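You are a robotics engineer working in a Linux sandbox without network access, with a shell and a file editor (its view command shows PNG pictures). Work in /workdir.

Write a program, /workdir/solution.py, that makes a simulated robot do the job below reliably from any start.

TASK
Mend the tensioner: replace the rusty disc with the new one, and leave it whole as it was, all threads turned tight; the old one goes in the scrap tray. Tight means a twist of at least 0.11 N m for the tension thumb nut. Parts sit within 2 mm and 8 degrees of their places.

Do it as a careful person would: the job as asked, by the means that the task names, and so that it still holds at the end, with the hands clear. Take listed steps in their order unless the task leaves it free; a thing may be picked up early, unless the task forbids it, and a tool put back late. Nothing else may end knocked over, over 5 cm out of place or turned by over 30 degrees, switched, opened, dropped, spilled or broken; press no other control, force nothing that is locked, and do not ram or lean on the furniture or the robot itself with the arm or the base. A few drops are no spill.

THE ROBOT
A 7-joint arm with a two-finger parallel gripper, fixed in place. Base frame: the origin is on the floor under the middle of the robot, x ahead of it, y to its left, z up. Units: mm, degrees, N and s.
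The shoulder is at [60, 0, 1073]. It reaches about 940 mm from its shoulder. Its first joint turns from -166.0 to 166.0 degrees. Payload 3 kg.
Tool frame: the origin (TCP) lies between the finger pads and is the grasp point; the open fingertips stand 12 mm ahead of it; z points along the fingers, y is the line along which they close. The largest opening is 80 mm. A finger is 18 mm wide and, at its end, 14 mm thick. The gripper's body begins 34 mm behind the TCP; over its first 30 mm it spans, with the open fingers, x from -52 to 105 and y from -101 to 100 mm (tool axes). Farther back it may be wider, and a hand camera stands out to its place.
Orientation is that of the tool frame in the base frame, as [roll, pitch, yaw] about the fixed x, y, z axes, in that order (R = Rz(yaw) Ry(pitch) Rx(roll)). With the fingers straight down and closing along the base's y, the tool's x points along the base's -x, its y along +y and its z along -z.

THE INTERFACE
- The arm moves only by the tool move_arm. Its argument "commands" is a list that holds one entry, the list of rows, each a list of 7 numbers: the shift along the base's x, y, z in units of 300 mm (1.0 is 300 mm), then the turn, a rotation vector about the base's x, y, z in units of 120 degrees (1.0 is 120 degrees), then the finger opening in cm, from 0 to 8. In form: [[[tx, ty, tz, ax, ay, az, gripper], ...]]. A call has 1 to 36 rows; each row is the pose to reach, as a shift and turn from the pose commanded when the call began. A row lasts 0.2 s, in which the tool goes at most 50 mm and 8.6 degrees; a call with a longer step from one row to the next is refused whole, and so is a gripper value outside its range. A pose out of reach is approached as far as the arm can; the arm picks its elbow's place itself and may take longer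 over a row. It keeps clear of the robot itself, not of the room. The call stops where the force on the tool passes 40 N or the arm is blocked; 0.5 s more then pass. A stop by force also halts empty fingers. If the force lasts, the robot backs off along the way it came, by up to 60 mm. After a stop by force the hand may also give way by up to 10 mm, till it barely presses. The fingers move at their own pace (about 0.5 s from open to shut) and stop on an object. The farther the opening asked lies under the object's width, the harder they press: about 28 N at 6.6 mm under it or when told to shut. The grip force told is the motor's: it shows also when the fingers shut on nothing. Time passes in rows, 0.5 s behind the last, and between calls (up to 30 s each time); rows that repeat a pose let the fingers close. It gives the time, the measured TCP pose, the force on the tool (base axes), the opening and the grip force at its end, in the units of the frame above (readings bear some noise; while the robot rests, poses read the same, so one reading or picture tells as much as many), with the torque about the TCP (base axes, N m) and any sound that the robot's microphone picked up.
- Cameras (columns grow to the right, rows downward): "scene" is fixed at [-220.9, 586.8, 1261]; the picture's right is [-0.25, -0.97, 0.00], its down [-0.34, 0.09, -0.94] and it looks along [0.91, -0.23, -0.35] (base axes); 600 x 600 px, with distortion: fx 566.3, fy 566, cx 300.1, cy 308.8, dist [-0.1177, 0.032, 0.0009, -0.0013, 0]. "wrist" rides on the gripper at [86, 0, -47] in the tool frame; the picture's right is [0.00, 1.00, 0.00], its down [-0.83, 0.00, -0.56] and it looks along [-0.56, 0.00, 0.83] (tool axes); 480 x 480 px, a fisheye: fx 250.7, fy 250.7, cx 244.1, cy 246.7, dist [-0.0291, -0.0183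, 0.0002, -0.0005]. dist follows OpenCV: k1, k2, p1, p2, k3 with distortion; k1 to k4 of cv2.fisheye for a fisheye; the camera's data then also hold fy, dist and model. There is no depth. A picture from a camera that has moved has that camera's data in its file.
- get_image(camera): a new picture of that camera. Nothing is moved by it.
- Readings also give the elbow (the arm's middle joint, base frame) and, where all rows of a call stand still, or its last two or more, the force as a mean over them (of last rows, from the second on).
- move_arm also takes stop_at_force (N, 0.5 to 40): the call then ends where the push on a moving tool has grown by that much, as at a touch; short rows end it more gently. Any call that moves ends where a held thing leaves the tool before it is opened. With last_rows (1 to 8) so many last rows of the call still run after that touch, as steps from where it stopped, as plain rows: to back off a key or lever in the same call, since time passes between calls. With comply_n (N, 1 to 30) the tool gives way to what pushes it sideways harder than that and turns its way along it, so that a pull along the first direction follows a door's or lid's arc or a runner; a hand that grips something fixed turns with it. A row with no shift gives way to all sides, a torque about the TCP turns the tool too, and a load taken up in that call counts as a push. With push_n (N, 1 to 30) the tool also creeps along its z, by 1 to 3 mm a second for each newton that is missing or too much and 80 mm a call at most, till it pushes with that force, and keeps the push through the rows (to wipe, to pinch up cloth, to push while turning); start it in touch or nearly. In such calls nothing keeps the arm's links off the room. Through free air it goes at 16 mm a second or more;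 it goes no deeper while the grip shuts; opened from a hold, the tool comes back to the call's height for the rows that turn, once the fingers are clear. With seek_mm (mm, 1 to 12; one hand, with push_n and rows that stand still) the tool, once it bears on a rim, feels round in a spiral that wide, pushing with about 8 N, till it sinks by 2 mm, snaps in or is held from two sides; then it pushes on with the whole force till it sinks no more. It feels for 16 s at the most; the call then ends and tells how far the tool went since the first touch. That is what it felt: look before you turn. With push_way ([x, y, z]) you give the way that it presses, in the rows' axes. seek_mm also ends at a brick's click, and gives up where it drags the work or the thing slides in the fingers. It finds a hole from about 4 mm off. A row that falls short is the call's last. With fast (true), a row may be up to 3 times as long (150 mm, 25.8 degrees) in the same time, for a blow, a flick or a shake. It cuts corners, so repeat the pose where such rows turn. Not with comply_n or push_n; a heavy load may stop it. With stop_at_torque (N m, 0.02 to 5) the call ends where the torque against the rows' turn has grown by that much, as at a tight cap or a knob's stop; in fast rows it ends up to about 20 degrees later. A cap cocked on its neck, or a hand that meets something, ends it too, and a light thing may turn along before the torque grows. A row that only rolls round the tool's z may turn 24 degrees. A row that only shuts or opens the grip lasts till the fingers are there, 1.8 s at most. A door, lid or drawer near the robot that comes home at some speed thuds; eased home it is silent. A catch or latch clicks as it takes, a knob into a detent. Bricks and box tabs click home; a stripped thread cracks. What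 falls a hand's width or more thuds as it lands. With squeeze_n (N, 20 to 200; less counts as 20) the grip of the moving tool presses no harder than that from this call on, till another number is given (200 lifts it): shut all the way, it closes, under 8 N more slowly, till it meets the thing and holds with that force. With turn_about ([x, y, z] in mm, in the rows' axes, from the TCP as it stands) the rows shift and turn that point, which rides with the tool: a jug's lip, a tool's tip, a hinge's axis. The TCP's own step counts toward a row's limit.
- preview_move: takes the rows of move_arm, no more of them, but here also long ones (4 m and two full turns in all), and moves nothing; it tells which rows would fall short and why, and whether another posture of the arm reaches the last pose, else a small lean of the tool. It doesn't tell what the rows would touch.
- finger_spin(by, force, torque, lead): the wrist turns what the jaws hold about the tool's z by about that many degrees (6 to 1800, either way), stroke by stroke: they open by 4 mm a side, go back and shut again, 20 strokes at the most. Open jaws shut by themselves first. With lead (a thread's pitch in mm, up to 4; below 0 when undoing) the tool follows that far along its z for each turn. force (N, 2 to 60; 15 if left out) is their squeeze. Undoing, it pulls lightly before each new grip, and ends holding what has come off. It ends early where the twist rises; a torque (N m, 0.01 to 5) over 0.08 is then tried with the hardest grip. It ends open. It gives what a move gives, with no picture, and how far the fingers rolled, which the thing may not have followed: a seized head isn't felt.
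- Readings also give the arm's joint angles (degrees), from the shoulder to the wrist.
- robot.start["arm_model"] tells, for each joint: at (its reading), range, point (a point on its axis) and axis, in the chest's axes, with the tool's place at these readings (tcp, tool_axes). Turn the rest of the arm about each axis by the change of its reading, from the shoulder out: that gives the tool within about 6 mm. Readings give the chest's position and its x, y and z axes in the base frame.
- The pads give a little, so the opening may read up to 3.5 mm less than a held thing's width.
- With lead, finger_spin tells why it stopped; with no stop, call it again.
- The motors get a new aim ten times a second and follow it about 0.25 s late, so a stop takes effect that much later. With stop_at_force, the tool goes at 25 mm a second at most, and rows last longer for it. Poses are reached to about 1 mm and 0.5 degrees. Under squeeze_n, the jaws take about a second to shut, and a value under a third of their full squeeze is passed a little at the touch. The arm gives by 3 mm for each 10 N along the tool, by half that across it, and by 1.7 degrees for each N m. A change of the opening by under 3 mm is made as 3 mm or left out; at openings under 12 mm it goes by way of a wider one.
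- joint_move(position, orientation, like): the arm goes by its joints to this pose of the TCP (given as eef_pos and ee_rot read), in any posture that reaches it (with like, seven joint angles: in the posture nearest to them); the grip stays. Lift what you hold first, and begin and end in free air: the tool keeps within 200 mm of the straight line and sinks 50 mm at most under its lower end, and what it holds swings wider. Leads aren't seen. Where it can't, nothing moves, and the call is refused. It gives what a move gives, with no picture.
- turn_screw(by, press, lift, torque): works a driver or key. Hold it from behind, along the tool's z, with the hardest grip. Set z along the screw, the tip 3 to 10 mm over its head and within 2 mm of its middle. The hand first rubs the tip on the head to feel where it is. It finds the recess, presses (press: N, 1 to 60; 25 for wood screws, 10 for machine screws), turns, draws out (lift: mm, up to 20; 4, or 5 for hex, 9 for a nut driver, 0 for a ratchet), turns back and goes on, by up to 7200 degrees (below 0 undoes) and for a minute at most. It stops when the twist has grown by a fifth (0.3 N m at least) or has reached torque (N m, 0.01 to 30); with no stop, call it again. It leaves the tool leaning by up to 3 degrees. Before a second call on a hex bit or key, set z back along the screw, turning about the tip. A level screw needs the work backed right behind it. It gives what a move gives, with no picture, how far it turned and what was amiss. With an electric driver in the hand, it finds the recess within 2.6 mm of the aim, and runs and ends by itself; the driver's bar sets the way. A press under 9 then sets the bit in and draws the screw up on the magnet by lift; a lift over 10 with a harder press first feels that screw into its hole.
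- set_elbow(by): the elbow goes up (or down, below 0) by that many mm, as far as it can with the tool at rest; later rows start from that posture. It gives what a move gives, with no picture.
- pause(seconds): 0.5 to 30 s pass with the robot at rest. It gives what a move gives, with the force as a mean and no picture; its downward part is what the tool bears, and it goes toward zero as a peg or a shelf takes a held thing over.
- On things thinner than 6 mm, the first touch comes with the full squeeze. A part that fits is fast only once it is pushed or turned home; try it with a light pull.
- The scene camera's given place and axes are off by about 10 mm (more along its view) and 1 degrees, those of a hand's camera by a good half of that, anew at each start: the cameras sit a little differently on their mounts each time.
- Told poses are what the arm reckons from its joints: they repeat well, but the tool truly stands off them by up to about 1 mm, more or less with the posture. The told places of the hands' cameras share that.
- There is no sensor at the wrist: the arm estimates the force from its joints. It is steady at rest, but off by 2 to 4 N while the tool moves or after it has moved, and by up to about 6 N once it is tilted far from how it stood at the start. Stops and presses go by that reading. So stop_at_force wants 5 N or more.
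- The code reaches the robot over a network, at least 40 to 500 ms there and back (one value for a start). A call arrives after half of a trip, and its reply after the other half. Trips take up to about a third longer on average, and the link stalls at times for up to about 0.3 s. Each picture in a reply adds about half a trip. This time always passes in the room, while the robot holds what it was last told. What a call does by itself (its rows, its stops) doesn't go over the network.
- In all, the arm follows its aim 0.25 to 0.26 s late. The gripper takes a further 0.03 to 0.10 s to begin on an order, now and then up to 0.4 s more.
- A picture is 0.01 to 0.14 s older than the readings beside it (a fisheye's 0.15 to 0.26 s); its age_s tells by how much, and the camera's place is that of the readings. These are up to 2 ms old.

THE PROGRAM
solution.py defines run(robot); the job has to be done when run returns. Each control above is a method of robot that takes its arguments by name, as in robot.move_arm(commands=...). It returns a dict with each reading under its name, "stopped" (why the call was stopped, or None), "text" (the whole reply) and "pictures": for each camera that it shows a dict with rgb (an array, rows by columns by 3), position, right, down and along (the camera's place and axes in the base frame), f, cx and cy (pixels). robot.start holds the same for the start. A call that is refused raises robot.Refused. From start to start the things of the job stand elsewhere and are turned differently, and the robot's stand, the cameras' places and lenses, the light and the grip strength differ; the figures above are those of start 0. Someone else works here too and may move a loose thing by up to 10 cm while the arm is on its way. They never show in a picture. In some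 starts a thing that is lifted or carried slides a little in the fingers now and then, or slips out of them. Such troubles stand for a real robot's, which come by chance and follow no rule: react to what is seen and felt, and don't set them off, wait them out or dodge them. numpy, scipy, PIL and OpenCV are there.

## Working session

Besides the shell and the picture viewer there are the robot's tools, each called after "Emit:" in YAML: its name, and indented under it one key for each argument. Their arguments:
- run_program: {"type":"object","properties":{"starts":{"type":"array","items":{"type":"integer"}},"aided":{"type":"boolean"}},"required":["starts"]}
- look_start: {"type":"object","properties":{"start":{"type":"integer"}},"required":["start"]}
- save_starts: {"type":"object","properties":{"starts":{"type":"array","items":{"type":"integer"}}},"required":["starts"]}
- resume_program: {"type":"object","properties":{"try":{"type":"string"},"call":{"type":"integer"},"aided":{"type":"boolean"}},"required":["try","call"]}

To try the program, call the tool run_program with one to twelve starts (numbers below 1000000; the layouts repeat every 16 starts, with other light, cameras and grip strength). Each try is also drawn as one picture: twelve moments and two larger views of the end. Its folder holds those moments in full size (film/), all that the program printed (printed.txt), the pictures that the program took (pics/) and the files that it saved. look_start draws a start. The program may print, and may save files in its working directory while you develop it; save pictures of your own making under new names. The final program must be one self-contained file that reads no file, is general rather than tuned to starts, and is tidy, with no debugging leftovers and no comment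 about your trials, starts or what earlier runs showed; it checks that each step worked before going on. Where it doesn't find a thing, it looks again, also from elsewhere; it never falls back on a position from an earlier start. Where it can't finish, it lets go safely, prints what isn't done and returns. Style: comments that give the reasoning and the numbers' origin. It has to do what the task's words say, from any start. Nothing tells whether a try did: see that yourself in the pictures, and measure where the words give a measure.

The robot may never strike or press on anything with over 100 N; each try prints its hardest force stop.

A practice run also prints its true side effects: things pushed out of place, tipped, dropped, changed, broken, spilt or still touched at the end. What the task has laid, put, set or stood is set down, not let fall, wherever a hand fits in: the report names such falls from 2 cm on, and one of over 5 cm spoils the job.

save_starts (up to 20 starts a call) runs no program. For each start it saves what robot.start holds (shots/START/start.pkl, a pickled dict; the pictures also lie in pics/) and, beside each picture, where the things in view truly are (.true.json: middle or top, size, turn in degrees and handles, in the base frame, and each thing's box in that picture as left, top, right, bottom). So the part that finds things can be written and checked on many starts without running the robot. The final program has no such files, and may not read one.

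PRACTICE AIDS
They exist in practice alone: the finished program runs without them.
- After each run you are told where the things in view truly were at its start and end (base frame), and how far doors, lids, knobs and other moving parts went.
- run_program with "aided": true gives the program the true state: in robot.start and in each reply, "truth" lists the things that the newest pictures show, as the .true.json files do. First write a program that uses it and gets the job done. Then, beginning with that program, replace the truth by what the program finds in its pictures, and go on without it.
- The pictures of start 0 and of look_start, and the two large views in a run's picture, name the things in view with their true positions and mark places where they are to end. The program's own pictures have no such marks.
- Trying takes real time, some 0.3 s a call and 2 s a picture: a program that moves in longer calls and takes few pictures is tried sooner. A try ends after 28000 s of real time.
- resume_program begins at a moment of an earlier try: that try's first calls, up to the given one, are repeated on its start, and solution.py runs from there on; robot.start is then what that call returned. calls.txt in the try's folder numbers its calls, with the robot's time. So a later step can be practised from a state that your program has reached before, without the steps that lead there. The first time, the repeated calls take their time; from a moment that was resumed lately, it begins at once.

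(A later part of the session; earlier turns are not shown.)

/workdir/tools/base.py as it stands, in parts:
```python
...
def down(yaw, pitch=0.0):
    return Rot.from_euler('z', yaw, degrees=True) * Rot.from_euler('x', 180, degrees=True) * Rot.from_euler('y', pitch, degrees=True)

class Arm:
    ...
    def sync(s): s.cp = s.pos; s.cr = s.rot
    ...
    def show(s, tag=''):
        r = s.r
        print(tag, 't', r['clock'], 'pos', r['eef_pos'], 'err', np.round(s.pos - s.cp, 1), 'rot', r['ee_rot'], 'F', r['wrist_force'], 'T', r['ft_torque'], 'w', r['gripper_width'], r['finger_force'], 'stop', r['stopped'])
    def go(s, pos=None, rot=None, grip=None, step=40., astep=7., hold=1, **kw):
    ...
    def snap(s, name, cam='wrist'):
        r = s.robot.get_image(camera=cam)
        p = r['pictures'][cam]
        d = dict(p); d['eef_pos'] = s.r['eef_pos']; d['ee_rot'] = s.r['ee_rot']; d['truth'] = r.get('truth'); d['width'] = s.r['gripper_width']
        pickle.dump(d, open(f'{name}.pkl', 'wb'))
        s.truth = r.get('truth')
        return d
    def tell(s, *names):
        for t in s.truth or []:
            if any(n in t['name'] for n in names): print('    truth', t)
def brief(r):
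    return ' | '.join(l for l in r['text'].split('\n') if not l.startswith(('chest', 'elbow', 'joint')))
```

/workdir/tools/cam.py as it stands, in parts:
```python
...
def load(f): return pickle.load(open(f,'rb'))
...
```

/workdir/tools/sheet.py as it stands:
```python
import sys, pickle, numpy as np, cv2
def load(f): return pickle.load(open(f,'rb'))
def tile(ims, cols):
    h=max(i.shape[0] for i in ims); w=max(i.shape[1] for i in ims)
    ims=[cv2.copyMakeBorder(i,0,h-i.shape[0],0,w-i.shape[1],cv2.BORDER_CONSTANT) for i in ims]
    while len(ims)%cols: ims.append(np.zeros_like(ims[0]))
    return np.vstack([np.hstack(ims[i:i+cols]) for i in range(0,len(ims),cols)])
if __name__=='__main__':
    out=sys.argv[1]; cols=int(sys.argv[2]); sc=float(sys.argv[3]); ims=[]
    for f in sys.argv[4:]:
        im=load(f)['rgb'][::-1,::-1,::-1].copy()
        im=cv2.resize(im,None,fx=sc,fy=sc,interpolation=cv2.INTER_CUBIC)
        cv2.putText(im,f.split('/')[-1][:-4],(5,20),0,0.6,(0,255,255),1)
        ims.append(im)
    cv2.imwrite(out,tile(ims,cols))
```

```bash
cd /workdir; R=runs/003_start0; head -28 $R/printed.txt | cut -c1-130; tail -12 $R/calls.txt; python3 tools/sheet.py view/s1.png 4 1 $R/n{0,1,2,3}.pkl
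```

```text
 t 3.4 pos [519.5, 590.6, 1118.9] err [-0.3  0.1 -1.1] rot [179.9, -0.2, -135.0] F [1.1, -0.1, 1.6] T [-0.04, 0.13, -0.17] w 80.0 
 t 5.7 pos [540.7, 611.5, 979.4] err [-0.3 -0.2 -0.6] rot [179.9, -0.1, -135.0] F [-1.6, 0.5, 0.2] T [0.23, -0.07, 0.03] w 80.0 0.
pause t 7.1 pos [540.8, 611.5, 979.9] err [-0.2 -0.2 -0.1] rot [179.9, -0.1, -135.0] F [-1.6, 0.8, 0.4] T [0.18, -0.11, 0.04] w 80
pause t 8.6 pos [540.9, 611.5, 979.8] err [-0.1 -0.2 -0.2] rot [179.9, -0.1, -135.0] F [-1.6, 0.9, 0.4] T [0.18, -0.09, 0.04] w 80
pause t 10.1 pos [540.9, 611.5, 979.8] err [-0.1 -0.2 -0.2] rot [179.9, -0.1, -135.0] F [-1.6, 0.8, 0.3] T [0.18, -0.09, 0.04] w 8
x+ t 11.4 pos [540.9, 611.5, 979.8] err [-0.4 -0.2 -0.2] rot [179.9, -0.1, -135.0] F [-1.6, 0.8, 0.4] T [0.2, -0.1, 0.04] w 80.0 0
x+ t 12.8 pos [541.9, 611.5, 979.5] err [ 0.3 -0.2 -0.5] rot [179.9, -0.1, -135.0] F [-0.9, 1.3, 0.1] T [0.13, -0.02, 0.07] w 80.0
x+ t 14.2 pos [541.8, 611.5, 979.6] err [-0.1 -0.2 -0.4] rot [179.9, -0.1, -135.0] F [-0.9, 1.4, 0.0] T [0.13, -0.02, 0.08] w 80.0
x+ t 15.5 pos [541.8, 611.5, 979.6] err [-0.4 -0.2 -0.4] rot [179.9, -0.1, -135.0] F [-0.9, 1.3, 0.1] T [0.14, -0.02, 0.08] w 80.0
x+ t 16.9 pos [542.9, 612.0, 979.8] err [ 0.4  0.2 -0.2] rot [179.9, -0.1, -135.0] F [-0.5, -0.3, -2.1] T [0.29, -0.04, 0.17] w 80
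x- t 18.3 pos [541.9, 612.3, 979.8] err [-0.3  0.5 -0.2] rot [179.9, -0.1, -135.0] F [-0.1, -0.7, -0.5] T [0.37, 0.0, 0.13] w 80.0
x- t 19.8 pos [542.0, 612.3, 979.9] err [ 0.1  0.5 -0.1] rot [179.9, -0.1, -135.0] F [-0.2, -0.7, -0.5] T [0.37, 0.0, 0.15] w 80.0
x- t 21.1 pos [542.0, 612.3, 979.9] err [ 0.4  0.5 -0.1] rot [179.9, -0.1, -135.0] F [-0.1, -0.6, -0.5] T [0.37, 0.0, 0.15] w 80.0
x- t 22.5 pos [540.9, 611.6, 979.8] err [-0.4 -0.1 -0.2] rot [179.9, -0.1, -135.1] F [1.0, -0.5, -1.5] T [0.27, 0.15, 0.07] w 80.0
x- t 23.9 pos [540.9, 611.6, 979.7] err [-0.1 -0.1 -0.3] rot [179.9, -0.1, -135.0] F [1.0, -0.5, -1.5] T [0.27, 0.15, 0.08] w 80.0
y+ t 25.2 pos [540.9, 611.6, 979.7] err [-0.1 -0.4 -0.3] rot [179.9, -0.1, -135.0] F [1.0, -0.5, -1.5] T [0.27, 0.15, 0.08] w 80.0
y+ t 26.6 pos [541.1, 612.5, 979.5] err [ 0.1  0.2 -0.5] rot [179.9, -0.1, -135.0] F [1.5, -0.3, -0.6] T [0.26, 0.07, 0.08] w 80.0
y+ t 27.9 pos [541.1, 612.5, 979.6] err [ 0.1 -0.1 -0.4] rot [179.9, -0.1, -135.0] F [1.4, -0.4, -0.5] T [0.26, 0.08, 0.08] w 80.0
y+ t 29.3 pos [541.1, 612.5, 979.6] err [ 0.1 -0.4 -0.4] rot [179.9, -0.1, -135.0] F [1.4, -0.4, -0.6] T [0.25, 0.07, 0.08] w 80.0
y+ t 30.7 pos [541.4, 613.2, 979.8] err [ 0.4 -0.  -0.2] rot [179.9, -0.1, -135.0] F [2.0, -1.0, 0.3] T [0.31, 0.15, 0.05] w 80.0 
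y- t 32.1 pos [541.3, 613.2, 979.8] err [ 0.2  0.3 -0.2] rot [179.9, -0.1, -135.0] F [2.0, -1.0, 0.3] T [0.32, 0.16, 0.04] w 80.0 
y- t 33.4 pos [540.8, 612.5, 979.5] err [-0.2 -0.1 -0.5] rot [179.9, -0.1, -135.0] F [1.0, 0.7, 0.5] T [0.1, 0.11, 0.01] w 80.0 0.
y- t 34.8 pos [540.8, 612.5, 979.6] err [-0.2  0.2 -0.4] rot [179.9, -0.1, -135.0] F [1.1, 0.7, 0.5] T [0.08, 0.13, 0.0] w 80.0 0.
y- t 36.2 pos [540.8, 612.5, 979.5] err [-0.2  0.5 -0.5] rot [179.9, -0.1, -135.0] F [1.1, 0.7, 0.5] T [0.09, 0.12, 0.02] w 80.0 0
y- t 37.5 pos [540.8, 611.7, 979.7] err [-0.2 -0.  -0.3] rot [179.9, -0.1, -135.0] F [2.4, 0.9, -0.5] T [0.08, 0.24, -0.02] w 80.0
down t 39.8 pos [540.4, 611.6, 929.1] err [-0.6 -0.1  0.1] rot [179.9, -0.1, -135.0] F [0.0, 1.2, -0.8] T [0.17, 0.22, -0.2] w 45.
hold t 41.8 pos [540.4, 611.6, 929.2] err [-0.6 -0.1  0.2] rot [179.9, -0.1, -135.0] F [0.0, 1.2, -0.8] T [0.19, 0.23, -0.2] w 45.
clock: 107.6 | eef_pos: [540.9, 612.3, 931.6] | ee_rot: [179.4, -0.1, 74.7] | wrist_force: [1.2, -1.4, -0.2] | mean force: [1.14, 
23 34.8 s move_arm
24 36.2 s move_arm
25 37.5 s move_arm
26 39.8 s move_arm
27 41.8 s move_arm
28 42.4 s get_image
29 107.6 s finger_spin
30 108.0 s get_image
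31 180.2 s finger_spin
32 180.6 s get_image
33 211.1 s finger_spin
34 211.6 s get_image
```

View /workdir/view/s1.png

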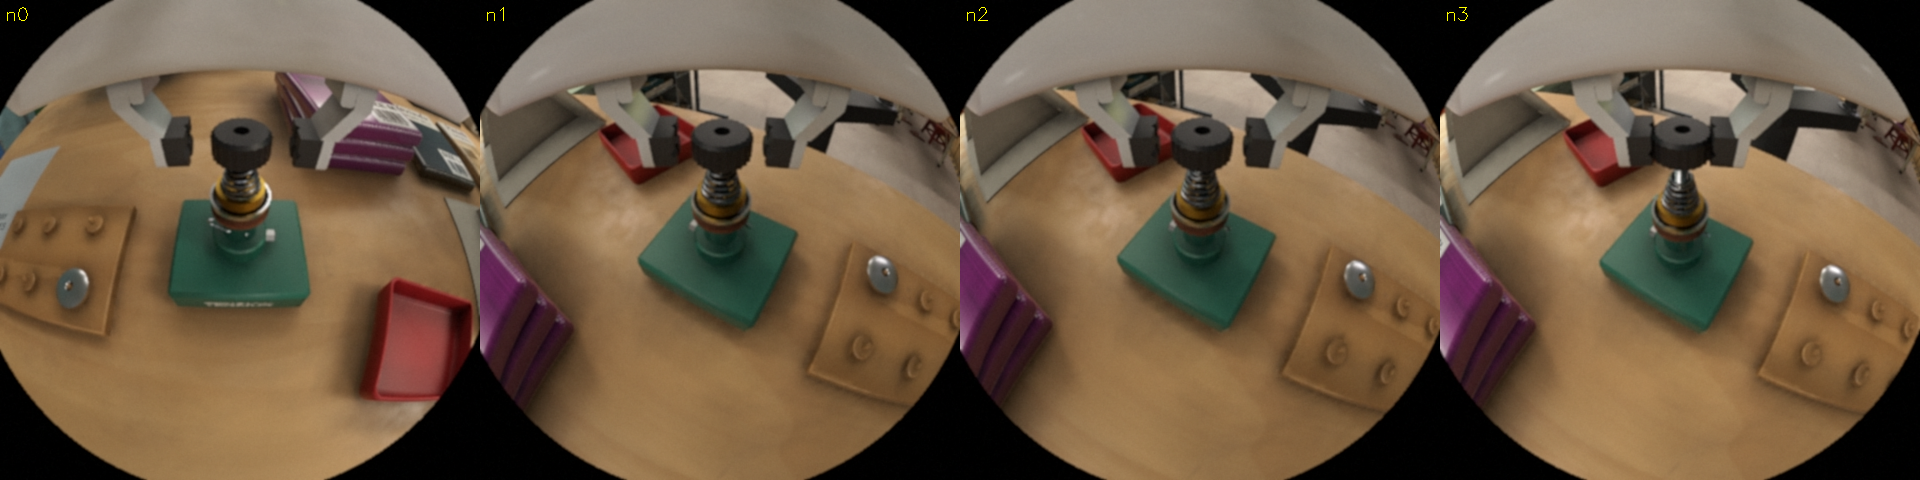

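```bash
cd /workdir; cat > tools/exp3.py <<'EOF'
def run(robot):
    a = Arm(robot); a.grip = 0
    T = np.array([541.05, 611.75, 0])
    a.go(a.cp + Z * 35, step=10, squeeze_n=20); a.show('lift')
    a.go(rot=down(-30)); a.go(T + Z * 975, down(225)); a.show('turned'); a.snap('nut_up'); a.tell('nut')
    parks = {n: T + U * u + V * v for n, (u, v) in dict(nut=(-250, -120), spring=(-190, -120), washer=(-130, -120), disc=(-70, -120)).items()}
    def put(P, z, open_to, name):
        a.go(P + Z * a.cp[2]); a.go(P + Z * (z + 8), step=25); a.show('over ' + name)
        a.go(P + Z * (z - 4), step=2, stop_at_force=5); a.show('touch'); a.snap(name + '_put'); a.tell(name)
        a.go(grip=open_to, hold=3); a.show('open'); zz = a.pos
        a.go(P + Z * (z + 30), step=10); a.snap(name + '_left'); a.tell(name)
        a.go(P + Z * 965)
        return zz
    at = {}
    at['nut'] = put(parks['nut'], 833, 40, 'nut')
    for name, z, w, foot in [('spring', 911, 19, 898), ('washer', 905, 23, 892), ('disc', 899.5, 30, 887)]:
        a.go(T + Z * 965, grip=w + 15); a.snap(name + '_above')
        a.go(T + Z * (z + 10), step=20); a.go(T + Z * z, step=3, stop_at_force=8); a.show('at ' + name); a.snap(name + '_at')
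        a.go(grip=0, hold=6); a.show('shut'); a.snap(name + '_shut'); a.tell(name)
        a.go(T + Z * 960, step=6); a.show('lifted'); a.snap(name + '_up'); a.tell(name)
        at[name] = put(parks[name], 820 + z - foot, w + 15, name)
    name, z, w = 'rusty', 894.5, 30
    a.go(T + Z * 965, grip=w + 15); a.snap(name + '_above')
    a.go(T + Z * (z + 10), step=20); a.go(T + Z * z, step=3, stop_at_force=8); a.show('at ' + name); a.snap(name + '_at')
    a.go(grip=0, hold=6); a.show('shut'); a.snap(name + '_shut'); a.tell(name)
    a.go(T + Z * 960, step=6); a.show('lifted'); a.snap(name + '_up'); a.tell(name)
    print(at)
EOF
cat tools/base.py tools/exp3.py > solution.py
```

```text
(no output)
```

Emit:
resume_program:
  try: "runs/003_start0"
  call: 33
  aided: true

```text
start 0: the program ran to its end; ended at 338 s after 72 calls; force stops 0; side effects: tension disc rusty is still touched; picture: runs/004_start0/film.png
truly, at the start (base frame, mm): disc middle [426.0, 670.0, 842.0], turned -45.0 degrees; disc middle [541.0, 612.0, 889.0], turned -45.0 degrees; release washer middle [541.0, 612.0, 895.0], turned -45.0 degrees; beehive spring middle [541.0, 612.0, 907.0], turned -45.0 degrees; tension thumb nut middle [541.0, 612.0, 923.0], turned -45.0 degrees; rusty disc middle [541.0, 612.0, 884.0], turned -45.0 degrees; scrap tray top [581.0, 445.0, 824.0], turned -65.0 degrees
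truly, at the end (base frame, mm): disc middle [426.0, 670.0, 842.0], turned -45.0 degrees; disc middle [407.0, 575.0, 822.0], turned -45.0 degrees; release washer middle [365.0, 618.0, 823.0], turned -45.0 degrees; beehive spring middle [322.0, 661.0, 829.0], turned -45.0 degrees; tension thumb nut middle [279.0, 704.0, 827.0], turned 135.0 degrees; rusty disc middle [542.0, 611.0, 949.0], turned -45.0 degrees; scrap tray top [581.0, 445.0, 824.0], turned -65.0 degrees; tensioner block middle [541.0, 612.0, 874.0], turned -45.0 degrees; scrap tray middle [581.0, 445.0, 832.0], turned -65.0 degrees; pegboard middle [407.0, 732.0, 833.0], turned -45.0 degrees; belt pack middle [778.0, 665.0, 875.0], turned -39.0 degrees; belt pack middle [778.0, 665.0, 853.0], turned -42.0 degrees; belt pack middle [778.0, 665.0, 831.0], turned -45.0 degrees; polythene tube middle [354.0, 919.0, 820.0], its own corners [[230.0, 902.0, 820.0], [336.0, 795.0, 820.0], [477.0, 937.0, 820.0], [371.0, 1043.0, 820.0]], 100% lying open; belt pack middle [905.0, 537.0, 831.0], turned -49.0 degrees
sty disc', 'centre': [541.0, 612.0, 884.0], 'size': [30.0, 32.0, 5.0], 'yaw': -45.0, 'tilt': 180, 'foot_top_z': [882.0, 887.0]}
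over disc t 314.1 pos [407.1, 576.0, 839.8] err [ 0.4 -0.4 -0.7] rot [-180.0, 0.0, -134.9] F [-0.8, -0.9, 2.2] T [0.19, 0.22, 0.15] w 29.9 16.9 stop None
touch t 316.6 pos [407.1, 576.4, 832.7] err [0. 0. 0.] rot [-180.0, 0.1, -134.9] F [-0.1, 0.3, 1.6] T [0.04, 0.13, 0.04] w 29.9 16.2 stop stopped in row 7: the force on the tool changed by as much as was asked; the commanded pose now lies on the row's line, as far along as the tool got
    truth {'name': 'disc', 'centre': [426.0, 670.0, 842.0], 'size': [30.0, 32.0, 5.0], 'yaw': -45.0, 'tilt': 180, 'foot_top_z': [840.0, 845.0]}
    truth {'name': 'disc', 'centre': [407.0, 576.0, 823.0], 'size': [30.0, 32.0, 5.0], 'yaw': -45.0, 'tilt': 0, 'foot_top_z': [820.0, 825.0]}
    truth {'name': 'rusty disc', 'centre': [541.0, 612.0, 884.0], 'size': [30.0, 32.0, 5.0], 'yaw': -45.0, 'tilt': 180, 'foot_top_z': [882.0, 887.0]}
open t 319.2 pos [407.1, 576.3, 832.8] err [ 0.  -0.1  0.1] rot [-180.0, 0.0, -134.9] F [0.3, -0.1, 0.5] T [0.07, 0.15, 0.04] w 44.9 0.0 stop None
    truth {'name': 'disc', 'centre': [426.0, 670.0, 842.0], 'size': [30.0, 32.0, 5.0], 'yaw': -45.0, 'tilt': 180, 'foot_top_z': [840.0, 845.0]}
    truth {'name': 'disc', 'centre': [407.0, 575.0, 822.0], 'size': [30.0, 32.0, 5.0], 'yaw': -45.0, 'tilt': 0, 'foot_top_z': [820.0, 825.0]}
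    truth {'name': 'rusty disc', 'centre': [541.0, 612.0, 884.0], 'size': [30.0, 32.0, 5.0], 'yaw': -45.0, 'tilt': 180, 'foot_top_z': [882.0, 887.0]}
at rusty t 329.9 pos [541.1, 612.0, 894.3] err [ 0.1  0.2 -0.2] rot [-180.0, 0.0, -134.9] F [-1.4, -0.2, 1.9] T [0.18, 0.06, -0.02] w 44.9 0.0 stop None
shut t 333.4 pos [541.0, 612.1, 894.4] err [-0.   0.4 -0.1] rot [-180.0, 0.0, -134.9] F [-1.4, 0.0, 2.0] T [0.18, 0.07, -0.04] w 29.9 16.6 stop None
    truth {'name': 'rusty disc', 'centre': [541.0, 611.0, 885.0], 'size': [30.0, 32.0, 5.0], 'yaw': -45.0, 'tilt': 180, 'foot_top_z': [882.0, 887.0]}
lifted t 337.4 pos [541.7, 611.5, 959.5] err [ 0.7 -0.2 -0.5] rot [-180.0, 0.0, -134.9] F [-1.3, -1.5, -1.3] T [0.49, -0.17, -0.04] w 29.9 16.9 stop None
    truth {'name': 'rusty disc', 'centre': [542.0, 611.0, 949.0], 'size': [30.0, 32.0, 5.0], 'yaw': -45.0, 'tilt': 180, 'foot_top_z': [947.0, 952.0]}
{'nut': array([278.4, 703.9, 832.9]), 'spring': array([322.1, 662. , 832.8]), 'washer': array([364.8, 618.6, 832.9]), 'disc': array([407.1, 576.3, 832.8])}
```

```bash
cd /workdir; R=runs/004_start0; grep -v truth $R/printed.txt | cut -c1-190; python3 - <<'EOF'
import sys; sys.path.insert(0,'tools')
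from cam import *; from sheet import tile
ims=[]
for n in ['nut_up','nut_put','nut_left','spring_above','spring_shut','spring_up','spring_left','washer_above','washer_shut','washer_up','washer_left','disc_above','disc_shut','disc_up','disc_left','rusty_above','rusty_shut','rusty_up']:
    p=load(f'runs/004_start0/{n}.pkl')
    im=p['rgb'][::-1,::-1,::-1][50:290,160:320]
    im=cv2.resize(im,None,fx=2,fy=2,interpolation=cv2.INTER_CUBIC); cv2.putText(im,n,(5,20),0,0.6,(0,255,255),1); ims.append(im)
cv2.imwrite('view/s1.png',tile(ims,6))
EOF
```

```text
lift t 213.1 pos [540.9, 612.2, 975.5] err [-0.7 -0.1  0.1] rot [-179.6, -0.4, 76.3] F [1.3, -1.1, 0.1] T [0.34, 0.3, -0.06] w 24.5 17.0 stop None
turned t 221.9 pos [540.7, 611.8, 975.3] err [-0.3  0.   0.3] rot [179.9, 0.2, -134.6] F [-0.3, 0.6, 0.7] T [0.21, 0.15, 0.05] w 24.5 17.2 stop None
over nut t 227.6 pos [278.3, 703.8, 840.9] err [-1.1  0.1 -0.1] rot [180.0, 0.0, -134.9] F [-1.8, 0.3, 0.7] T [0.01, -0.11, 0.03] w 24.5 16.9 stop None
touch t 229.9 pos [278.4, 703.9, 832.9] err [0. 0. 0.] rot [180.0, 0.0, -134.9] F [-1.8, 1.0, 0.4] T [0.07, -0.12, 0.16] w 24.5 17.1 stop stopped in row 7: the force on the tool changed by a
open t 232.6 pos [278.4, 703.9, 832.9] err [0. 0. 0.] rot [180.0, 0.0, -134.9] F [-1.7, 1.1, 0.5] T [0.06, -0.12, 0.16] w 40.5 0.1 stop None
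at spring t 244.2 pos [540.7, 612.0, 910.3] err [-0.3  0.2 -0.7] rot [-179.9, 0.0, -134.9] F [0.1, 0.3, 3.6] T [-0.01, 0.1, 0.09] w 34.5 0.1 stop None
shut t 247.6 pos [541.4, 611.8, 910.8] err [ 0.4  0.  -0.2] rot [180.0, 0.0, -134.9] F [-0.3, -0.3, 2.0] T [0.04, 0.1, 0.03] w 18.8 16.1 stop None
lifted t 251.4 pos [541.2, 611.9, 959.5] err [ 0.2  0.1 -0.5] rot [180.0, 0.0, -134.9] F [-1.6, 1.5, -1.4] T [-0.06, -0.07, -0.09] w 18.8 15.9 stop None
over spring t 256.7 pos [321.8, 661.4, 840.4] err [-0.   0.2 -0.6] rot [179.9, 0.0, -134.9] F [-1.2, -1.0, 1.5] T [0.27, -0.16, -0.14] w 18.8 15.7 stop None
touch t 258.9 pos [322.0, 661.9, 832.7] err [0. 0. 0.] rot [179.9, 0.0, -134.9] F [-1.1, -0.7, 3.7] T [0.26, -0.15, 0.03] w 18.8 15.7 stop stopped in row 6: the force on the tool changed by 
open t 261.6 pos [322.1, 662.0, 832.8] err [0.1 0.1 0.1] rot [179.9, 0.0, -134.9] F [-0.7, -0.6, 3.4] T [0.24, -0.11, 0.05] w 33.9 0.0 stop None
at washer t 273.0 pos [541.1, 611.4, 905.0] err [ 0.1 -0.4  0. ] rot [-180.0, 0.0, -134.9] F [-1.8, -1.7, 1.6] T [0.32, 0.03, -0.07] w 38.0 0.1 stop None
shut t 276.4 pos [540.9, 611.6, 905.1] err [-0.1 -0.1  0.1] rot [-180.0, 0.0, -134.9] F [-2.0, -1.0, 1.3] T [0.29, 0.0, -0.09] w 22.6 16.3 stop None
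lifted t 280.3 pos [540.8, 611.1, 960.3] err [-0.2 -0.6  0.3] rot [-180.0, 0.0, -134.9] F [-0.5, 0.3, -0.6] T [0.22, 0.01, -0.04] w 22.6 16.8 stop None
over washer t 285.4 pos [364.6, 618.3, 840.7] err [ 0.3 -0.5 -0.3] rot [179.9, 0.1, -134.9] F [0.8, -0.8, 1.9] T [0.52, 0.16, 0.01] w 22.6 16.8 stop None
touch t 287.8 pos [364.7, 618.5, 832.9] err [0. 0. 0.] rot [179.9, 0.0, -134.9] F [1.7, -0.6, 1.1] T [0.52, 0.15, -0.1] w 22.6 16.5 stop stopped in row 7: the force on the tool changed by as
open t 290.5 pos [364.8, 618.6, 832.9] err [0.1 0.1 0. ] rot [179.9, 0.0, -134.9] F [1.8, -0.5, 0.9] T [0.52, 0.15, -0.11] w 37.5 0.1 stop None
at disc t 301.5 pos [541.5, 612.2, 899.6] err [0.5 0.5 0.1] rot [-180.0, 0.0, -134.9] F [-0.3, 0.8, 2.6] T [0.12, 0.01, -0.07] w 44.5 0.1 stop None
shut t 305.0 pos [541.4, 612.3, 899.7] err [0.4 0.5 0.2] rot [-180.0, 0.0, -134.9] F [-0.4, 0.4, 2.3] T [0.14, -0.01, -0.06] w 29.9 16.5 stop None
lifted t 309.1 pos [541.4, 611.9, 960.0] err [0.4 0.1 0. ] rot [-180.0, 0.0, -134.9] F [1.7, 0.8, -0.6] T [0.09, 0.29, -0.15] w 29.9 16.3 stop None
over disc t 314.1 pos [407.1, 576.0, 839.8] err [ 0.4 -0.4 -0.7] rot [-180.0, 0.0, -134.9] F [-0.8, -0.9, 2.2] T [0.19, 0.22, 0.15] w 29.9 16.9 stop None
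touch t 316.6 pos [407.1, 576.4, 832.7] err [0. 0. 0.] rot [-180.0, 0.1, -134.9] F [-0.1, 0.3, 1.6] T [0.04, 0.13, 0.04] w 29.9 16.2 stop stopped in row 7: the force on the tool changed by a
open t 319.2 pos [407.1, 576.3, 832.8] err [ 0.  -0.1  0.1] rot [-180.0, 0.0, -134.9] F [0.3, -0.1, 0.5] T [0.07, 0.15, 0.04] w 44.9 0.0 stop None
at rusty t 329.9 pos [541.1, 612.0, 894.3] err [ 0.1  0.2 -0.2] rot [-180.0, 0.0, -134.9] F [-1.4, -0.2, 1.9] T [0.18, 0.06, -0.02] w 44.9 0.0 stop None
shut t 333.4 pos [541.0, 612.1, 894.4] err [-0.   0.4 -0.1] rot [-180.0, 0.0, -134.9] F [-1.4, 0.0, 2.0] T [0.18, 0.07, -0.04] w 29.9 16.6 stop None
lifted t 337.4 pos [541.7, 611.5, 959.5] err [ 0.7 -0.2 -0.5] rot [-180.0, 0.0, -134.9] F [-1.3, -1.5, -1.3] T [0.49, -0.17, -0.04] w 29.9 16.9 stop None
{'nut': array([278.4, 703.9, 832.9]), 'spring': array([322.1, 662. , 832.8]), 'washer': array([364.8, 618.6, 832.9]), 'disc': array([407.1, 576.3, 832.8])}
```

View /workdir/view/s1.png

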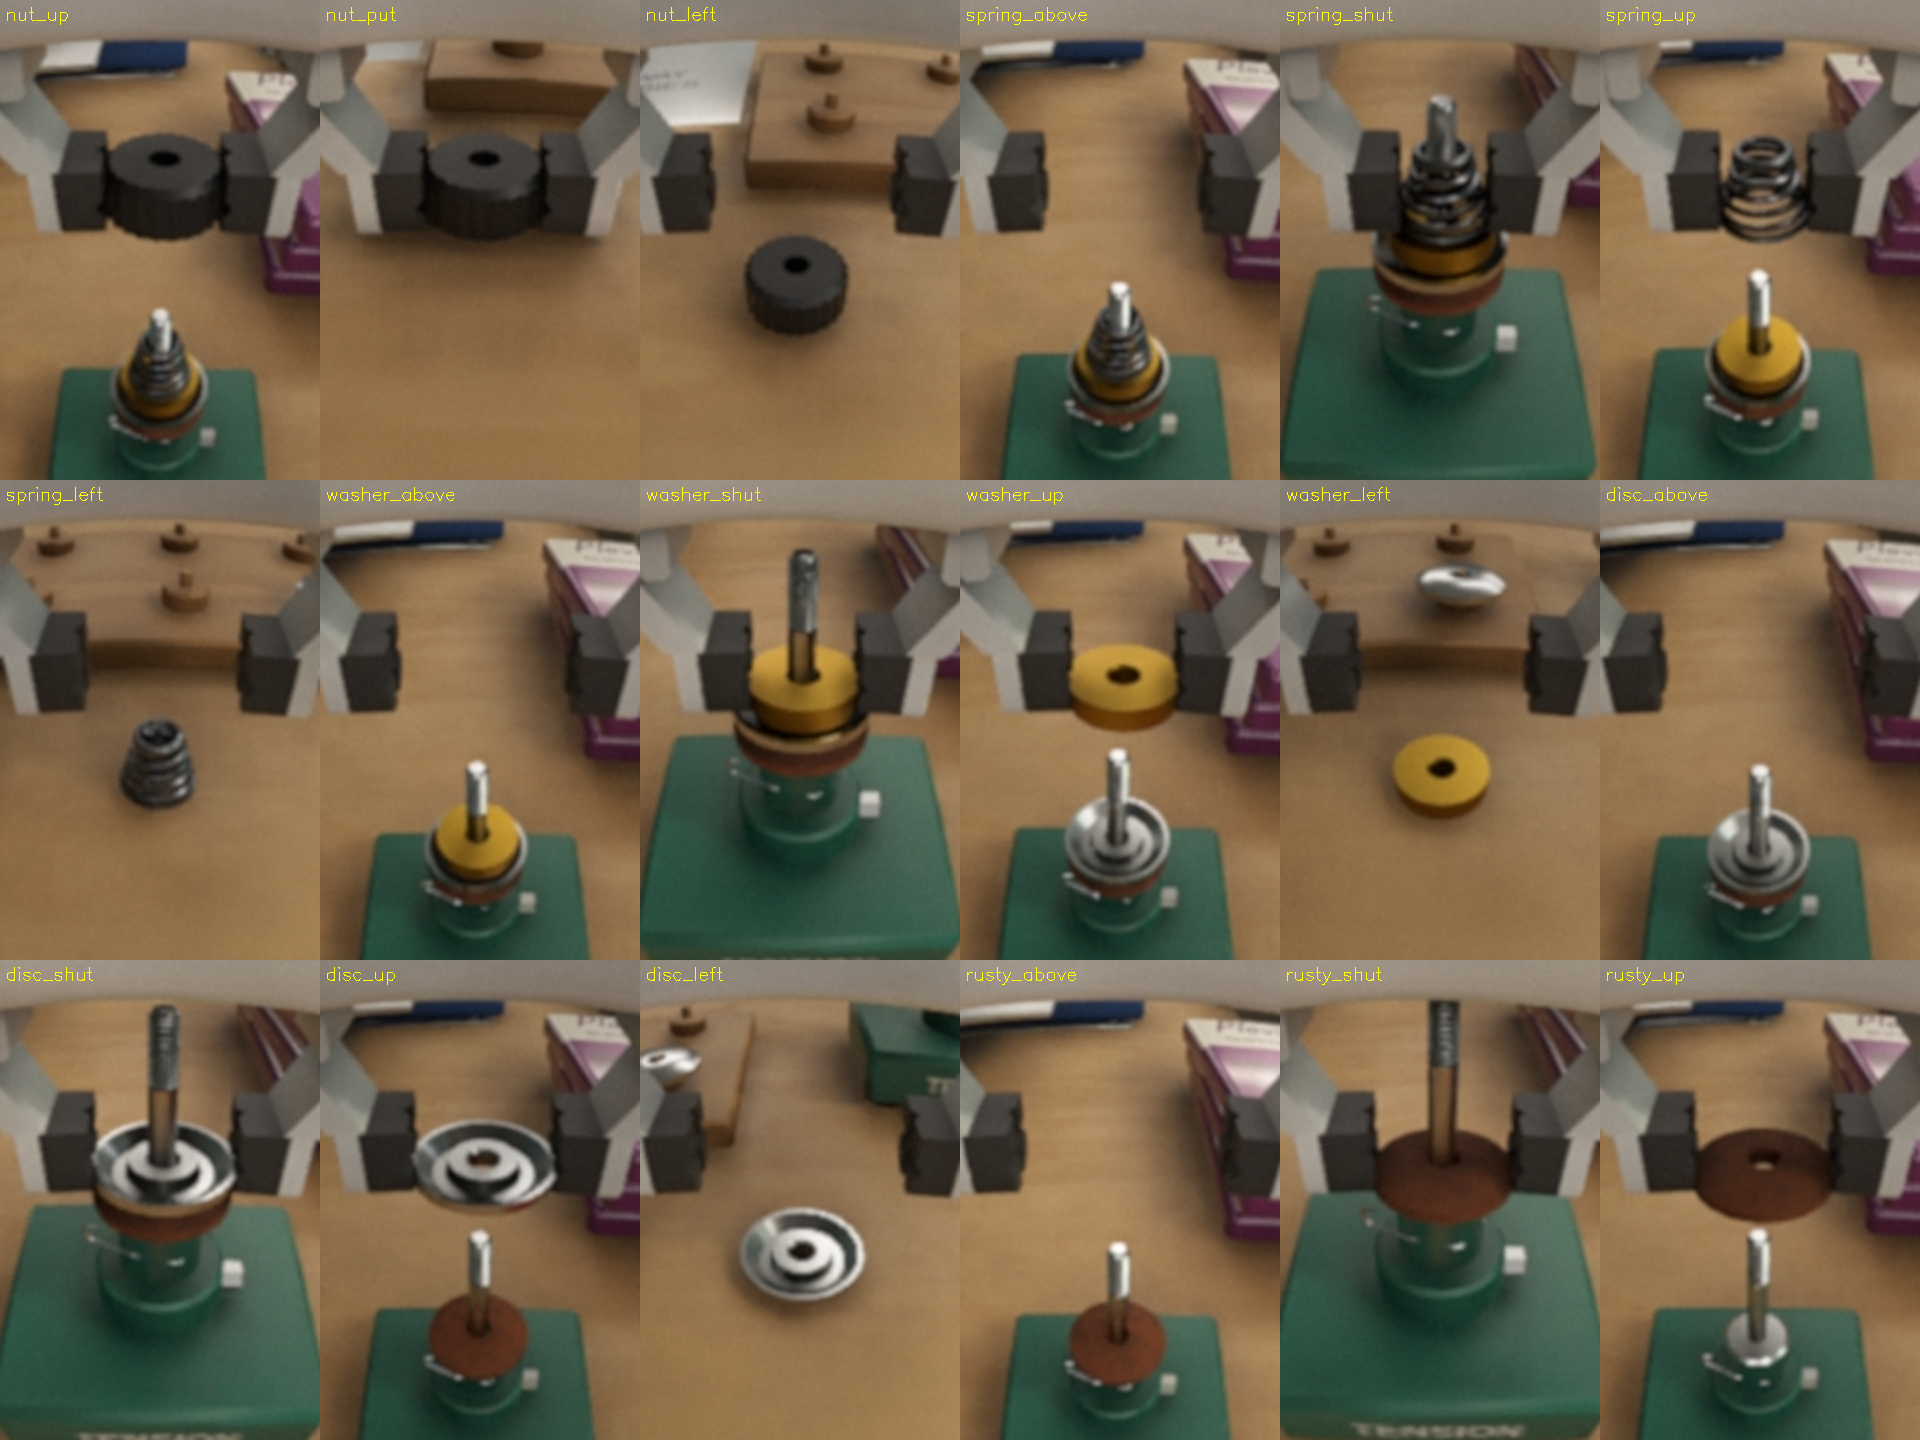

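```bash
cd /workdir; tail -3 runs/004_start0/calls.txt; cat > tools/exp4.py <<'EOF'
def run(robot):
    a = Arm(robot); a.grip = 0
    T = np.array([541.05, 611.75, 0])
    k = 0
    for du, dv in [(0, 0), (0.8, 0), (-0.8, 0), (0, 0.8), (0, -.8), (1.5, 0), (-1.5, 0), (0, 1.5), (0, -1.5), (2.2, 0), (0, 2.2), (0, -2.2)]:
        P = T + du * U + dv * V
        a.go(P + Z * 944, down(225), step=10)
        e = a.pos - T; print('try', du, dv, 'is at', round(e @ U, 2), round(e @ V, 2))
        a.go(P + Z * 930, step=1.5, stop_at_force=5); a.show('   down'); e = a.pos - T; print('    now', round(e @ U, 2), round(e @ V, 2))
        a.go(P + Z * 946, step=5); a.snap(f't{k}'); a.tell('rusty'); k += 1
EOF
cat tools/base.py tools/exp4.py > solution.py
```

```text
103 333.8 s get_image
104 337.4 s move_arm
105 337.9 s get_image
```

Emit:
resume_program:
  try: "runs/004_start0"
  call: 104
  aided: true

```text
start 0: the program ran to its end; ended at 416 s after 48 calls; force stops 0; side effects: tension disc rusty is still touched; picture: runs/005_start0/film.png
truly, at the start (base frame, mm): disc middle [426.0, 670.0, 842.0], turned -45.0 degrees; disc middle [541.0, 612.0, 889.0], turned -45.0 degrees; release washer middle [541.0, 612.0, 895.0], turned -45.0 degrees; beehive spring middle [541.0, 612.0, 907.0], turned -45.0 degrees; tension thumb nut middle [541.0, 612.0, 923.0], turned -45.0 degrees; rusty disc middle [541.0, 612.0, 884.0], turned -45.0 degrees; scrap tray top [581.0, 445.0, 824.0], turned -65.0 degrees
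truly, at the end (base frame, mm): disc middle [426.0, 670.0, 842.0], turned -45.0 degrees; disc middle [407.0, 575.0, 822.0], turned -45.0 degrees; release washer middle [365.0, 618.0, 823.0], turned -45.0 degrees; beehive spring middle [322.0, 661.0, 829.0], turned -45.0 degrees; tension thumb nut middle [279.0, 704.0, 827.0], turned 135.0 degrees; rusty disc middle [539.0, 609.0, 936.0], turned -45.0 degrees; scrap tray top [581.0, 445.0, 824.0], turned -65.0 degrees; tensioner block middle [541.0, 612.0, 874.0], turned -45.0 degrees; scrap tray middle [581.0, 445.0, 832.0], turned -65.0 degrees; pegboard middle [407.0, 732.0, 833.0], turned -45.0 degrees; belt pack middle [778.0, 665.0, 875.0], turned -39.0 degrees; belt pack middle [778.0, 665.0, 853.0], turned -42.0 degrees; belt pack middle [778.0, 665.0, 831.0], turned -45.0 degrees; polythene tube middle [354.0, 919.0, 820.0], its own corners [[230.0, 902.0, 820.0], [336.0, 795.0, 820.0], [477.0, 937.0, 820.0], [371.0, 1043.0, 820.0]], 100% lying open; belt pack middle [905.0, 537.0, 831.0], turned -49.0 degrees
's line, as far along as the tool got
    now -1.2 -0.28
    truth {'name': 'rusty disc', 'centre': [539.0, 612.0, 936.0], 'size': [30.0, 32.0, 5.0], 'yaw': -45.0, 'tilt': 180, 'foot_top_z': [933.0, 938.0]}
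try 0 1.5 is at -0.14 0.49
   down t 389.4 pos [541.2, 612.9, 929.7] err [-0.9  0.1 -0.3] rot [-180.0, 0.0, -135.4] F [-0.5, -0.6, 2.7] T [0.27, 0.08, -0.09] w 29.9 16.6 stop None
    now -0.71 0.92
    truth {'name': 'rusty disc', 'centre': [541.0, 612.0, 936.0], 'size': [30.0, 32.0, 5.0], 'yaw': -45.0, 'tilt': 180, 'foot_top_z': [934.0, 939.0]}
try 0 -1.5 is at -0.35 -1.56
   down t 395.6 pos [540.2, 611.3, 938.6] err [0. 0. 0.] rot [-180.0, 0.0, -135.4] F [0.7, 0.6, 1.4] T [0.16, 0.2, 0.07] w 29.9 17.0 stop stopped in row 6: the force on the tool changed by as much as was asked; the commanded pose now lies on the row's line, as far along as the tool got
    now -0.28 -0.92
    truth {'name': 'rusty disc', 'centre': [539.0, 610.0, 936.0], 'size': [30.0, 32.0, 5.0], 'yaw': -45.0, 'tilt': 180, 'foot_top_z': [934.0, 939.0]}
try 2.2 0 is at 1.84 -1.48
   down t 401.6 pos [541.4, 609.7, 939.9] err [0. 0. 0.] rot [-180.0, 0.0, -134.9] F [-0.5, -1.6, 1.4] T [0.23, 0.14, 0.0] w 29.9 17.1 stop stopped in row 7: the force on the tool changed by as much as was asked; the commanded pose now lies on the row's line, as far along as the tool got
    now 1.7 -1.2
    truth {'name': 'rusty disc', 'centre': [543.0, 610.0, 936.0], 'size': [30.0, 32.0, 5.0], 'yaw': -45.0, 'tilt': 180, 'foot_top_z': [933.0, 939.0]}
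try 0 2.2 is at -0.07 2.26
   down t 407.4 pos [542.3, 613.2, 939.7] err [0. 0. 0.] rot [-180.0, 0.0, -134.9] F [-1.0, -0.2, 3.0] T [0.05, 0.12, -0.09] w 29.9 16.6 stop stopped in row 7: the force on the tool changed by as much as was asked; the commanded pose now lies on the row's line, as far along as the tool got
    now -0.14 1.91
    truth {'name': 'rusty disc', 'centre': [543.0, 613.0, 937.0], 'size': [30.0, 32.0, 5.0], 'yaw': -45.0, 'tilt': 180, 'foot_top_z': [934.0, 939.0]}
try 0 -2.2 is at 0.21 -1.7
   down t 413.1 pos [540.1, 611.2, 939.0] err [0. 0. 0.] rot [-180.0, 0.0, -134.9] F [-1.4, -0.5, 3.1] T [0.04, 0.07, -0.06] w 29.9 16.9 stop stopped in row 6: the force on the tool changed by as much as was asked; the commanded pose now lies on the row's line, as far along as the tool got
    now -0.28 -1.06
    truth {'name': 'rusty disc', 'centre': [539.0, 609.0, 936.0], 'size': [30.0, 32.0, 5.0], 'yaw': -45.0, 'tilt': 180, 'foot_top_z': [933.0, 939.0]}
```

```bash
cd /workdir; grep -v truth runs/005_start0/printed.txt | sed -e 's/rot \[[^]]*\]//' -e 's/T \[[^]]*\]//' | cut -c1-150 | paste - - - | cut -c1-230; cat > tools/crops.py <<'EOF'
import sys; sys.path.insert(0,'tools')
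from cam import *; from sheet import tile
# usage: out cols scale y0 y1 x0 x1 files
out,cols,sc=sys.argv[1],int(sys.argv[2]),float(sys.argv[3]); y0,y1,x0,x1=map(int,sys.argv[4:8]); ims=[]
for f in sys.argv[8:]:
    im=load(f)['rgb'][::-1,::-1,::-1][y0:y1,x0:x1]
    im=cv2.resize(im,None,fx=sc,fy=sc,interpolation=cv2.INTER_CUBIC); cv2.putText(im,f.split('/')[-1][:-4],(5,15),0,0.5,(0,255,255),1); ims.append(im)
cv2.imwrite(out,tile(ims,cols))
EOF
python3 tools/crops.py view/s1.png 6 2 90 220 170 310 runs/005_start0/t{0,1,2,3,4,5,6,7,8,9,10,11}.pkl
```

```text
try 0 0 is at -0.64 -0.42	   down t 342.2 pos [540.5, 611.5, 929.9] err [0. 0. 0.]  F [-1.6, 1.1, 1.6]  w 29.9 16.8 stop stopped in row 11: the force on the tool changed by as 	    now -0.21 -0.57
try 0.8 0 is at 0.57 0.07	   down t 349.6 pos [541.0, 611.6, 929.5] err [0. 0. 0.]  F [-2.0, 0.9, 2.0]  w 29.9 16.8 stop stopped in row 11: the force on the tool changed by as 	    now 0.07 -0.14
try -0.8 0 is at -0.49 0.57	   down t 356.8 pos [541.2, 612.6, 930.2] err [0.7 0.3 0.2]  F [-1.6, 1.1, 2.0]  w 29.9 16.8 stop None	    now -0.49 0.71
try 0 0.8 is at 0.49 1.13	   down t 363.5 pos [541.7, 612.4, 938.1] err [0. 0. 0.]  F [0.0, -0.6, 0.1]  w 29.9 16.9 stop stopped in row 8: the force on the tool changed by as m	    now 0.0 0.92
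try 0 -0.8 is at -0.21 -0.42	   down t 370.2 pos [540.7, 611.6, 930.1] err [0.2 0.4 0.1]  F [0.3, -0.1, 3.2]  w 29.9 16.4 stop None	    now -0.14 -0.35
try 1.5 0 is at 1.13 0.07	   down t 376.6 pos [542.9, 611.0, 940.0] err [0. 0. 0.]  F [0.3, -0.7, 2.1]  w 29.9 16.5 stop stopped in row 7: the force on the tool changed by as m	    now 1.84 0.78
try -1.5 0 is at -1.56 -0.49	   down t 382.5 pos [540.0, 612.4, 938.7] err [0. 0. 0.]  F [1.1, 0.6, 4.1]  w 29.9 16.5 stop stopped in row 6: the force on the tool changed by as mu	    now -1.2 -0.28
try 0 1.5 is at -0.14 0.49	   down t 389.4 pos [541.2, 612.9, 929.7] err [-0.9  0.1 -0.3]  F [-0.5, -0.6, 2.7]  w 29.9 16.6 stop None	    now -0.71 0.92
try 0 -1.5 is at -0.35 -1.56	   down t 395.6 pos [540.2, 611.3, 938.6] err [0. 0. 0.]  F [0.7, 0.6, 1.4]  w 29.9 17.0 stop stopped in row 6: the force on the tool changed by as mu	    now -0.28 -0.92
try 2.2 0 is at 1.84 -1.48	   down t 401.6 pos [541.4, 609.7, 939.9] err [0. 0. 0.]  F [-0.5, -1.6, 1.4]  w 29.9 17.1 stop stopped in row 7: the force on the tool changed by as 	    now 1.7 -1.2
try 0 2.2 is at -0.07 2.26	   down t 407.4 pos [542.3, 613.2, 939.7] err [0. 0. 0.]  F [-1.0, -0.2, 3.0]  w 29.9 16.6 stop stopped in row 7: the force on the tool changed by as 	    now -0.14 1.91
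try 0 -2.2 is at 0.21 -1.7	   down t 413.1 pos [540.1, 611.2, 939.0] err [0. 0. 0.]  F [-1.4, -0.5, 3.1]  w 29.9 16.9 stop stopped in row 6: the force on the tool changed by as 	    now -0.28 -1.06
```

View /workdir/view/s1.png

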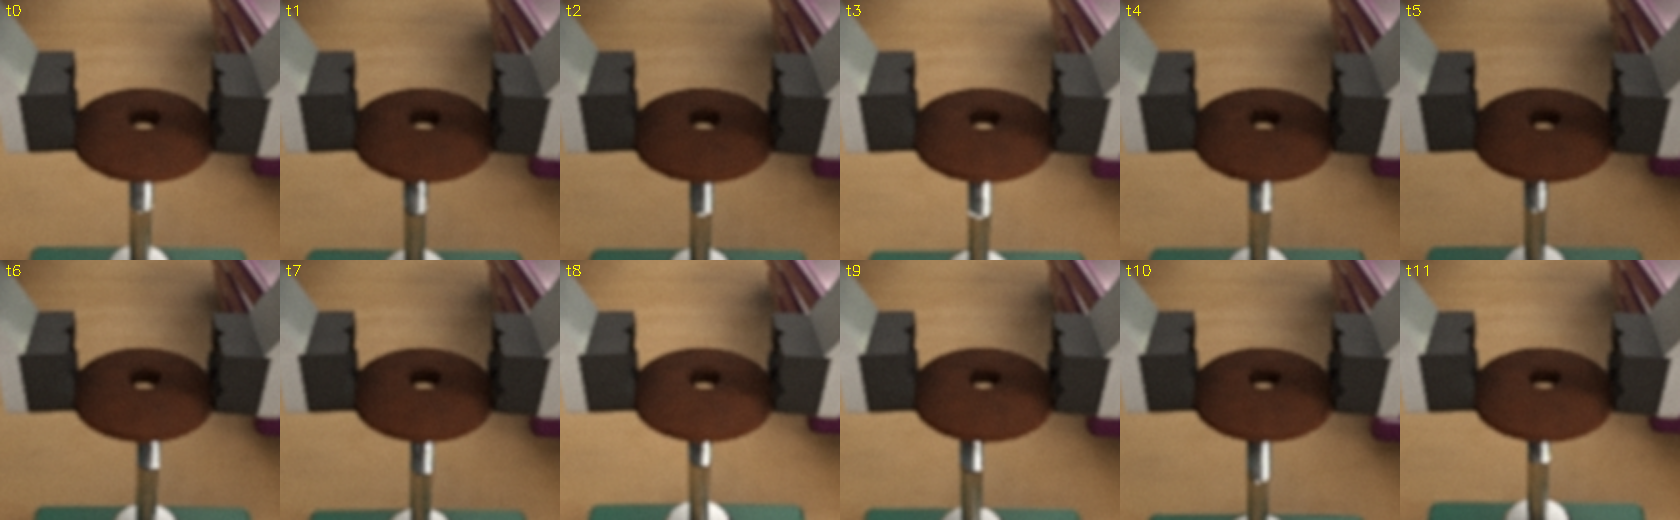

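```bash
cd /workdir; cat > tools/exp4.py <<'EOF'
def run(robot):
    a = Arm(robot); a.grip = 0
    T = np.array([541.05, 611.75, 0])
    k = 0
    def off():
        e = a.pos - T; return np.round([e @ U, e @ V, e[2]], 1).tolist()
    for du, dv in [(1.5, 0), (0, 1.5), (0, -1.5), (2.2, 0), (0, 2.2), (0, -2.2)]:
        P = T + du * U + dv * V
        a.go(P + Z * 944, down(225), step=10); o = off()
        a.go(P + Z * 928, step=1.5, stop_at_force=10, hold=0); print('plain', du, dv, o, '->', off(), a.r['wrist_force'], (a.r['stopped'] or '')[:30])
        a.go(a.cp + Z * (946 - a.cp[2]), step=5); a.snap(f't{k}'); k += 1
    for du, dv in [(2.2, 0), (0, 2.2), (0, -2.2), (-3, 0), (0, 3), (2.5, -2.5)]:
        P = T + du * U + dv * V
        a.go(P + Z * 944, down(225), step=10); o = off()
        a.go(P + Z * 928, step=1.5, stop_at_force=6, hold=0); print('touch', du, dv, o, '->', off(), a.r['wrist_force'], (a.r['stopped'] or '')[:30])
        t = a.r['clock']
        a.r = robot.move_arm(commands=[[[0, 0, 0, 0, 0, 0, 0]] * 3], push_n=5, seek_mm=4); a.sync()
        print('   seek', off(), a.r['clock'] - t, brief(a.r)[100:])
        a.go(a.cp + Z * (946 - a.cp[2]), step=5); a.snap(f't{k}'); k += 1
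EOF
cat tools/base.py tools/exp4.py > solution.py
```

```text
(no output)
```

Emit:
resume_program:
  try: "runs/004_start0"
  call: 104

```text
start 0: the program ran to its end; ended at 475 s after 54 calls; force stops 0; side effects: tension disc rusty is still touched; picture: runs/006_start0/film.png
truly, at the start (base frame, mm): disc middle [426.0, 670.0, 842.0], turned -45.0 degrees; disc middle [541.0, 612.0, 889.0], turned -45.0 degrees; release washer middle [541.0, 612.0, 895.0], turned -45.0 degrees; beehive spring middle [541.0, 612.0, 907.0], turned -45.0 degrees; tension thumb nut middle [541.0, 612.0, 923.0], turned -45.0 degrees; rusty disc middle [541.0, 612.0, 884.0], turned -45.0 degrees; scrap tray top [581.0, 445.0, 824.0], turned -65.0 degrees
truly, at the end (base frame, mm): disc middle [426.0, 670.0, 842.0], turned -45.0 degrees; disc middle [407.0, 575.0, 822.0], turned -45.0 degrees; release washer middle [365.0, 618.0, 823.0], turned -45.0 degrees; beehive spring middle [322.0, 661.0, 829.0], turned -45.0 degrees; tension thumb nut middle [279.0, 704.0, 827.0], turned 135.0 degrees; rusty disc middle [541.0, 611.0, 939.0], turned -45.0 degrees; scrap tray top [581.0, 445.0, 824.0], turned -65.0 degrees; tensioner block middle [541.0, 612.0, 874.0], turned -45.0 degrees; scrap tray middle [581.0, 445.0, 832.0], turned -65.0 degrees; pegboard middle [407.0, 732.0, 833.0], turned -45.0 degrees; belt pack middle [778.0, 665.0, 875.0], turned -39.0 degrees; belt pack middle [778.0, 665.0, 853.0], turned -42.0 degrees; belt pack middle [778.0, 665.0, 831.0], turned -45.0 degrees; polythene tube middle [354.0, 919.0, 820.0], its own corners [[230.0, 902.0, 820.0], [336.0, 795.0, 820.0], [477.0, 937.0, 820.0], [371.0, 1043.0, 820.0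]], 100% lying open; belt pack middle [905.0, 537.0, 831.0], turned -49.0 degrees
  seek [-0.2, 0.3, 893.9] 9.400000000000034 -0.6, 2.1] | mean force: [0.03, -0.34, 4.23] | ft_torque: [0.13, 0.15, -0.05] | gripper_width: 29.8 | finger_force: 16.6 | the tool went since the first touch: [-1.8, 2.0, -44.9] | stopped in row 3: it sank and bears again, or is held from two sides; the commanded pose is now the measured one
touch 0 2.2 [-0.2, 2.5, 943.5] -> [-0.4, 2.1, 938.5] [0.3, -0.9, 2.1] stopped in row 7: the force on
   seek [-0.5, 0.6, 893.8] 7.5 1.9, 3.1] | mean force: [-0.53, -0.11, 3.92] | ft_torque: [-0.05, -0.04, -0.2] | gripper_width: 29.8 | finger_force: 16.6 | the tool went since the first touch: [-1.3, -1.3, -44.9] | stopped in row 3: it sank and bears again, or is held from two sides; the commanded pose is now the measured one
touch 0 -2.2 [0.1, -1.7, 943.9] -> [0.4, -2.1, 938.1] [-0.4, -0.2, 2.0] stopped in row 7: the force on
   seek [-0.7, 0.4, 893.8] 7.600000000000023 0.5, -0.3] | mean force: [-0.1, -0.05, 3.37] | ft_torque: [0.15, 0.0, -0.09] | gripper_width: 29.8 | finger_force: 16.4 | the tool went since the first touch: [1.1, 2.3, -44.2] | stopped in row 3: it sank and bears again, or is held from two sides; the commanded pose is now the measured one
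touch -3 0 [-2.5, 0.5, 943.8] -> [-2.6, 0.6, 938.4] [1.2, -1.1, 2.6] stopped in row 7: the force on
   seek [-0.6, 0.1, 893.7] 8.100000000000023 4, 1.9] | mean force: [0.0, 0.05, 3.84] | ft_torque: [0.11, -0.01, -0.08] | gripper_width: 29.8 | finger_force: 16.7 | the tool went since the first touch: [1.1, -1.7, -44.7] | stopped in row 3: it sank and bears again, or is held from two sides; the commanded pose is now the measured one
touch 0 3 [-0.4, 3.1, 944.0] -> [-0.5, 3.1, 938.2] [-1.6, 0.0, 1.7] stopped in row 8: the force on
   seek [-0.2, 0.4, 893.7] 8.5 .6, 2.7] | mean force: [-1.3, -0.54, 3.65] | ft_torque: [0.05, 0.04, 0.04] | gripper_width: 29.9 | finger_force: 16.4 | the tool went since the first touch: [-1.6, -2.2, -44.5] | stopped in row 3: it sank and bears again, or is held from two sides; the commanded pose is now the measured one
touch 2.5 -2.5 [2.4, -2.1, 944.2] -> [2.5, -2.1, 937.4] [0.8, -1.5, 0.9] stopped in row 8: the force on
   seek [-0.1, 0.4, 893.6] 9.299999999999955 1, 1.1] | mean force: [-0.36, 0.03, 3.6] | ft_torque: [0.19, 0.13, 0.1] | gripper_width: 29.9 | finger_force: 16.8 | the tool went since the first touch: [-0.3, 3.4, -43.7] | stopped in row 3: it sank and bears again, or is held from two sides; the commanded pose is now the measured one
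```

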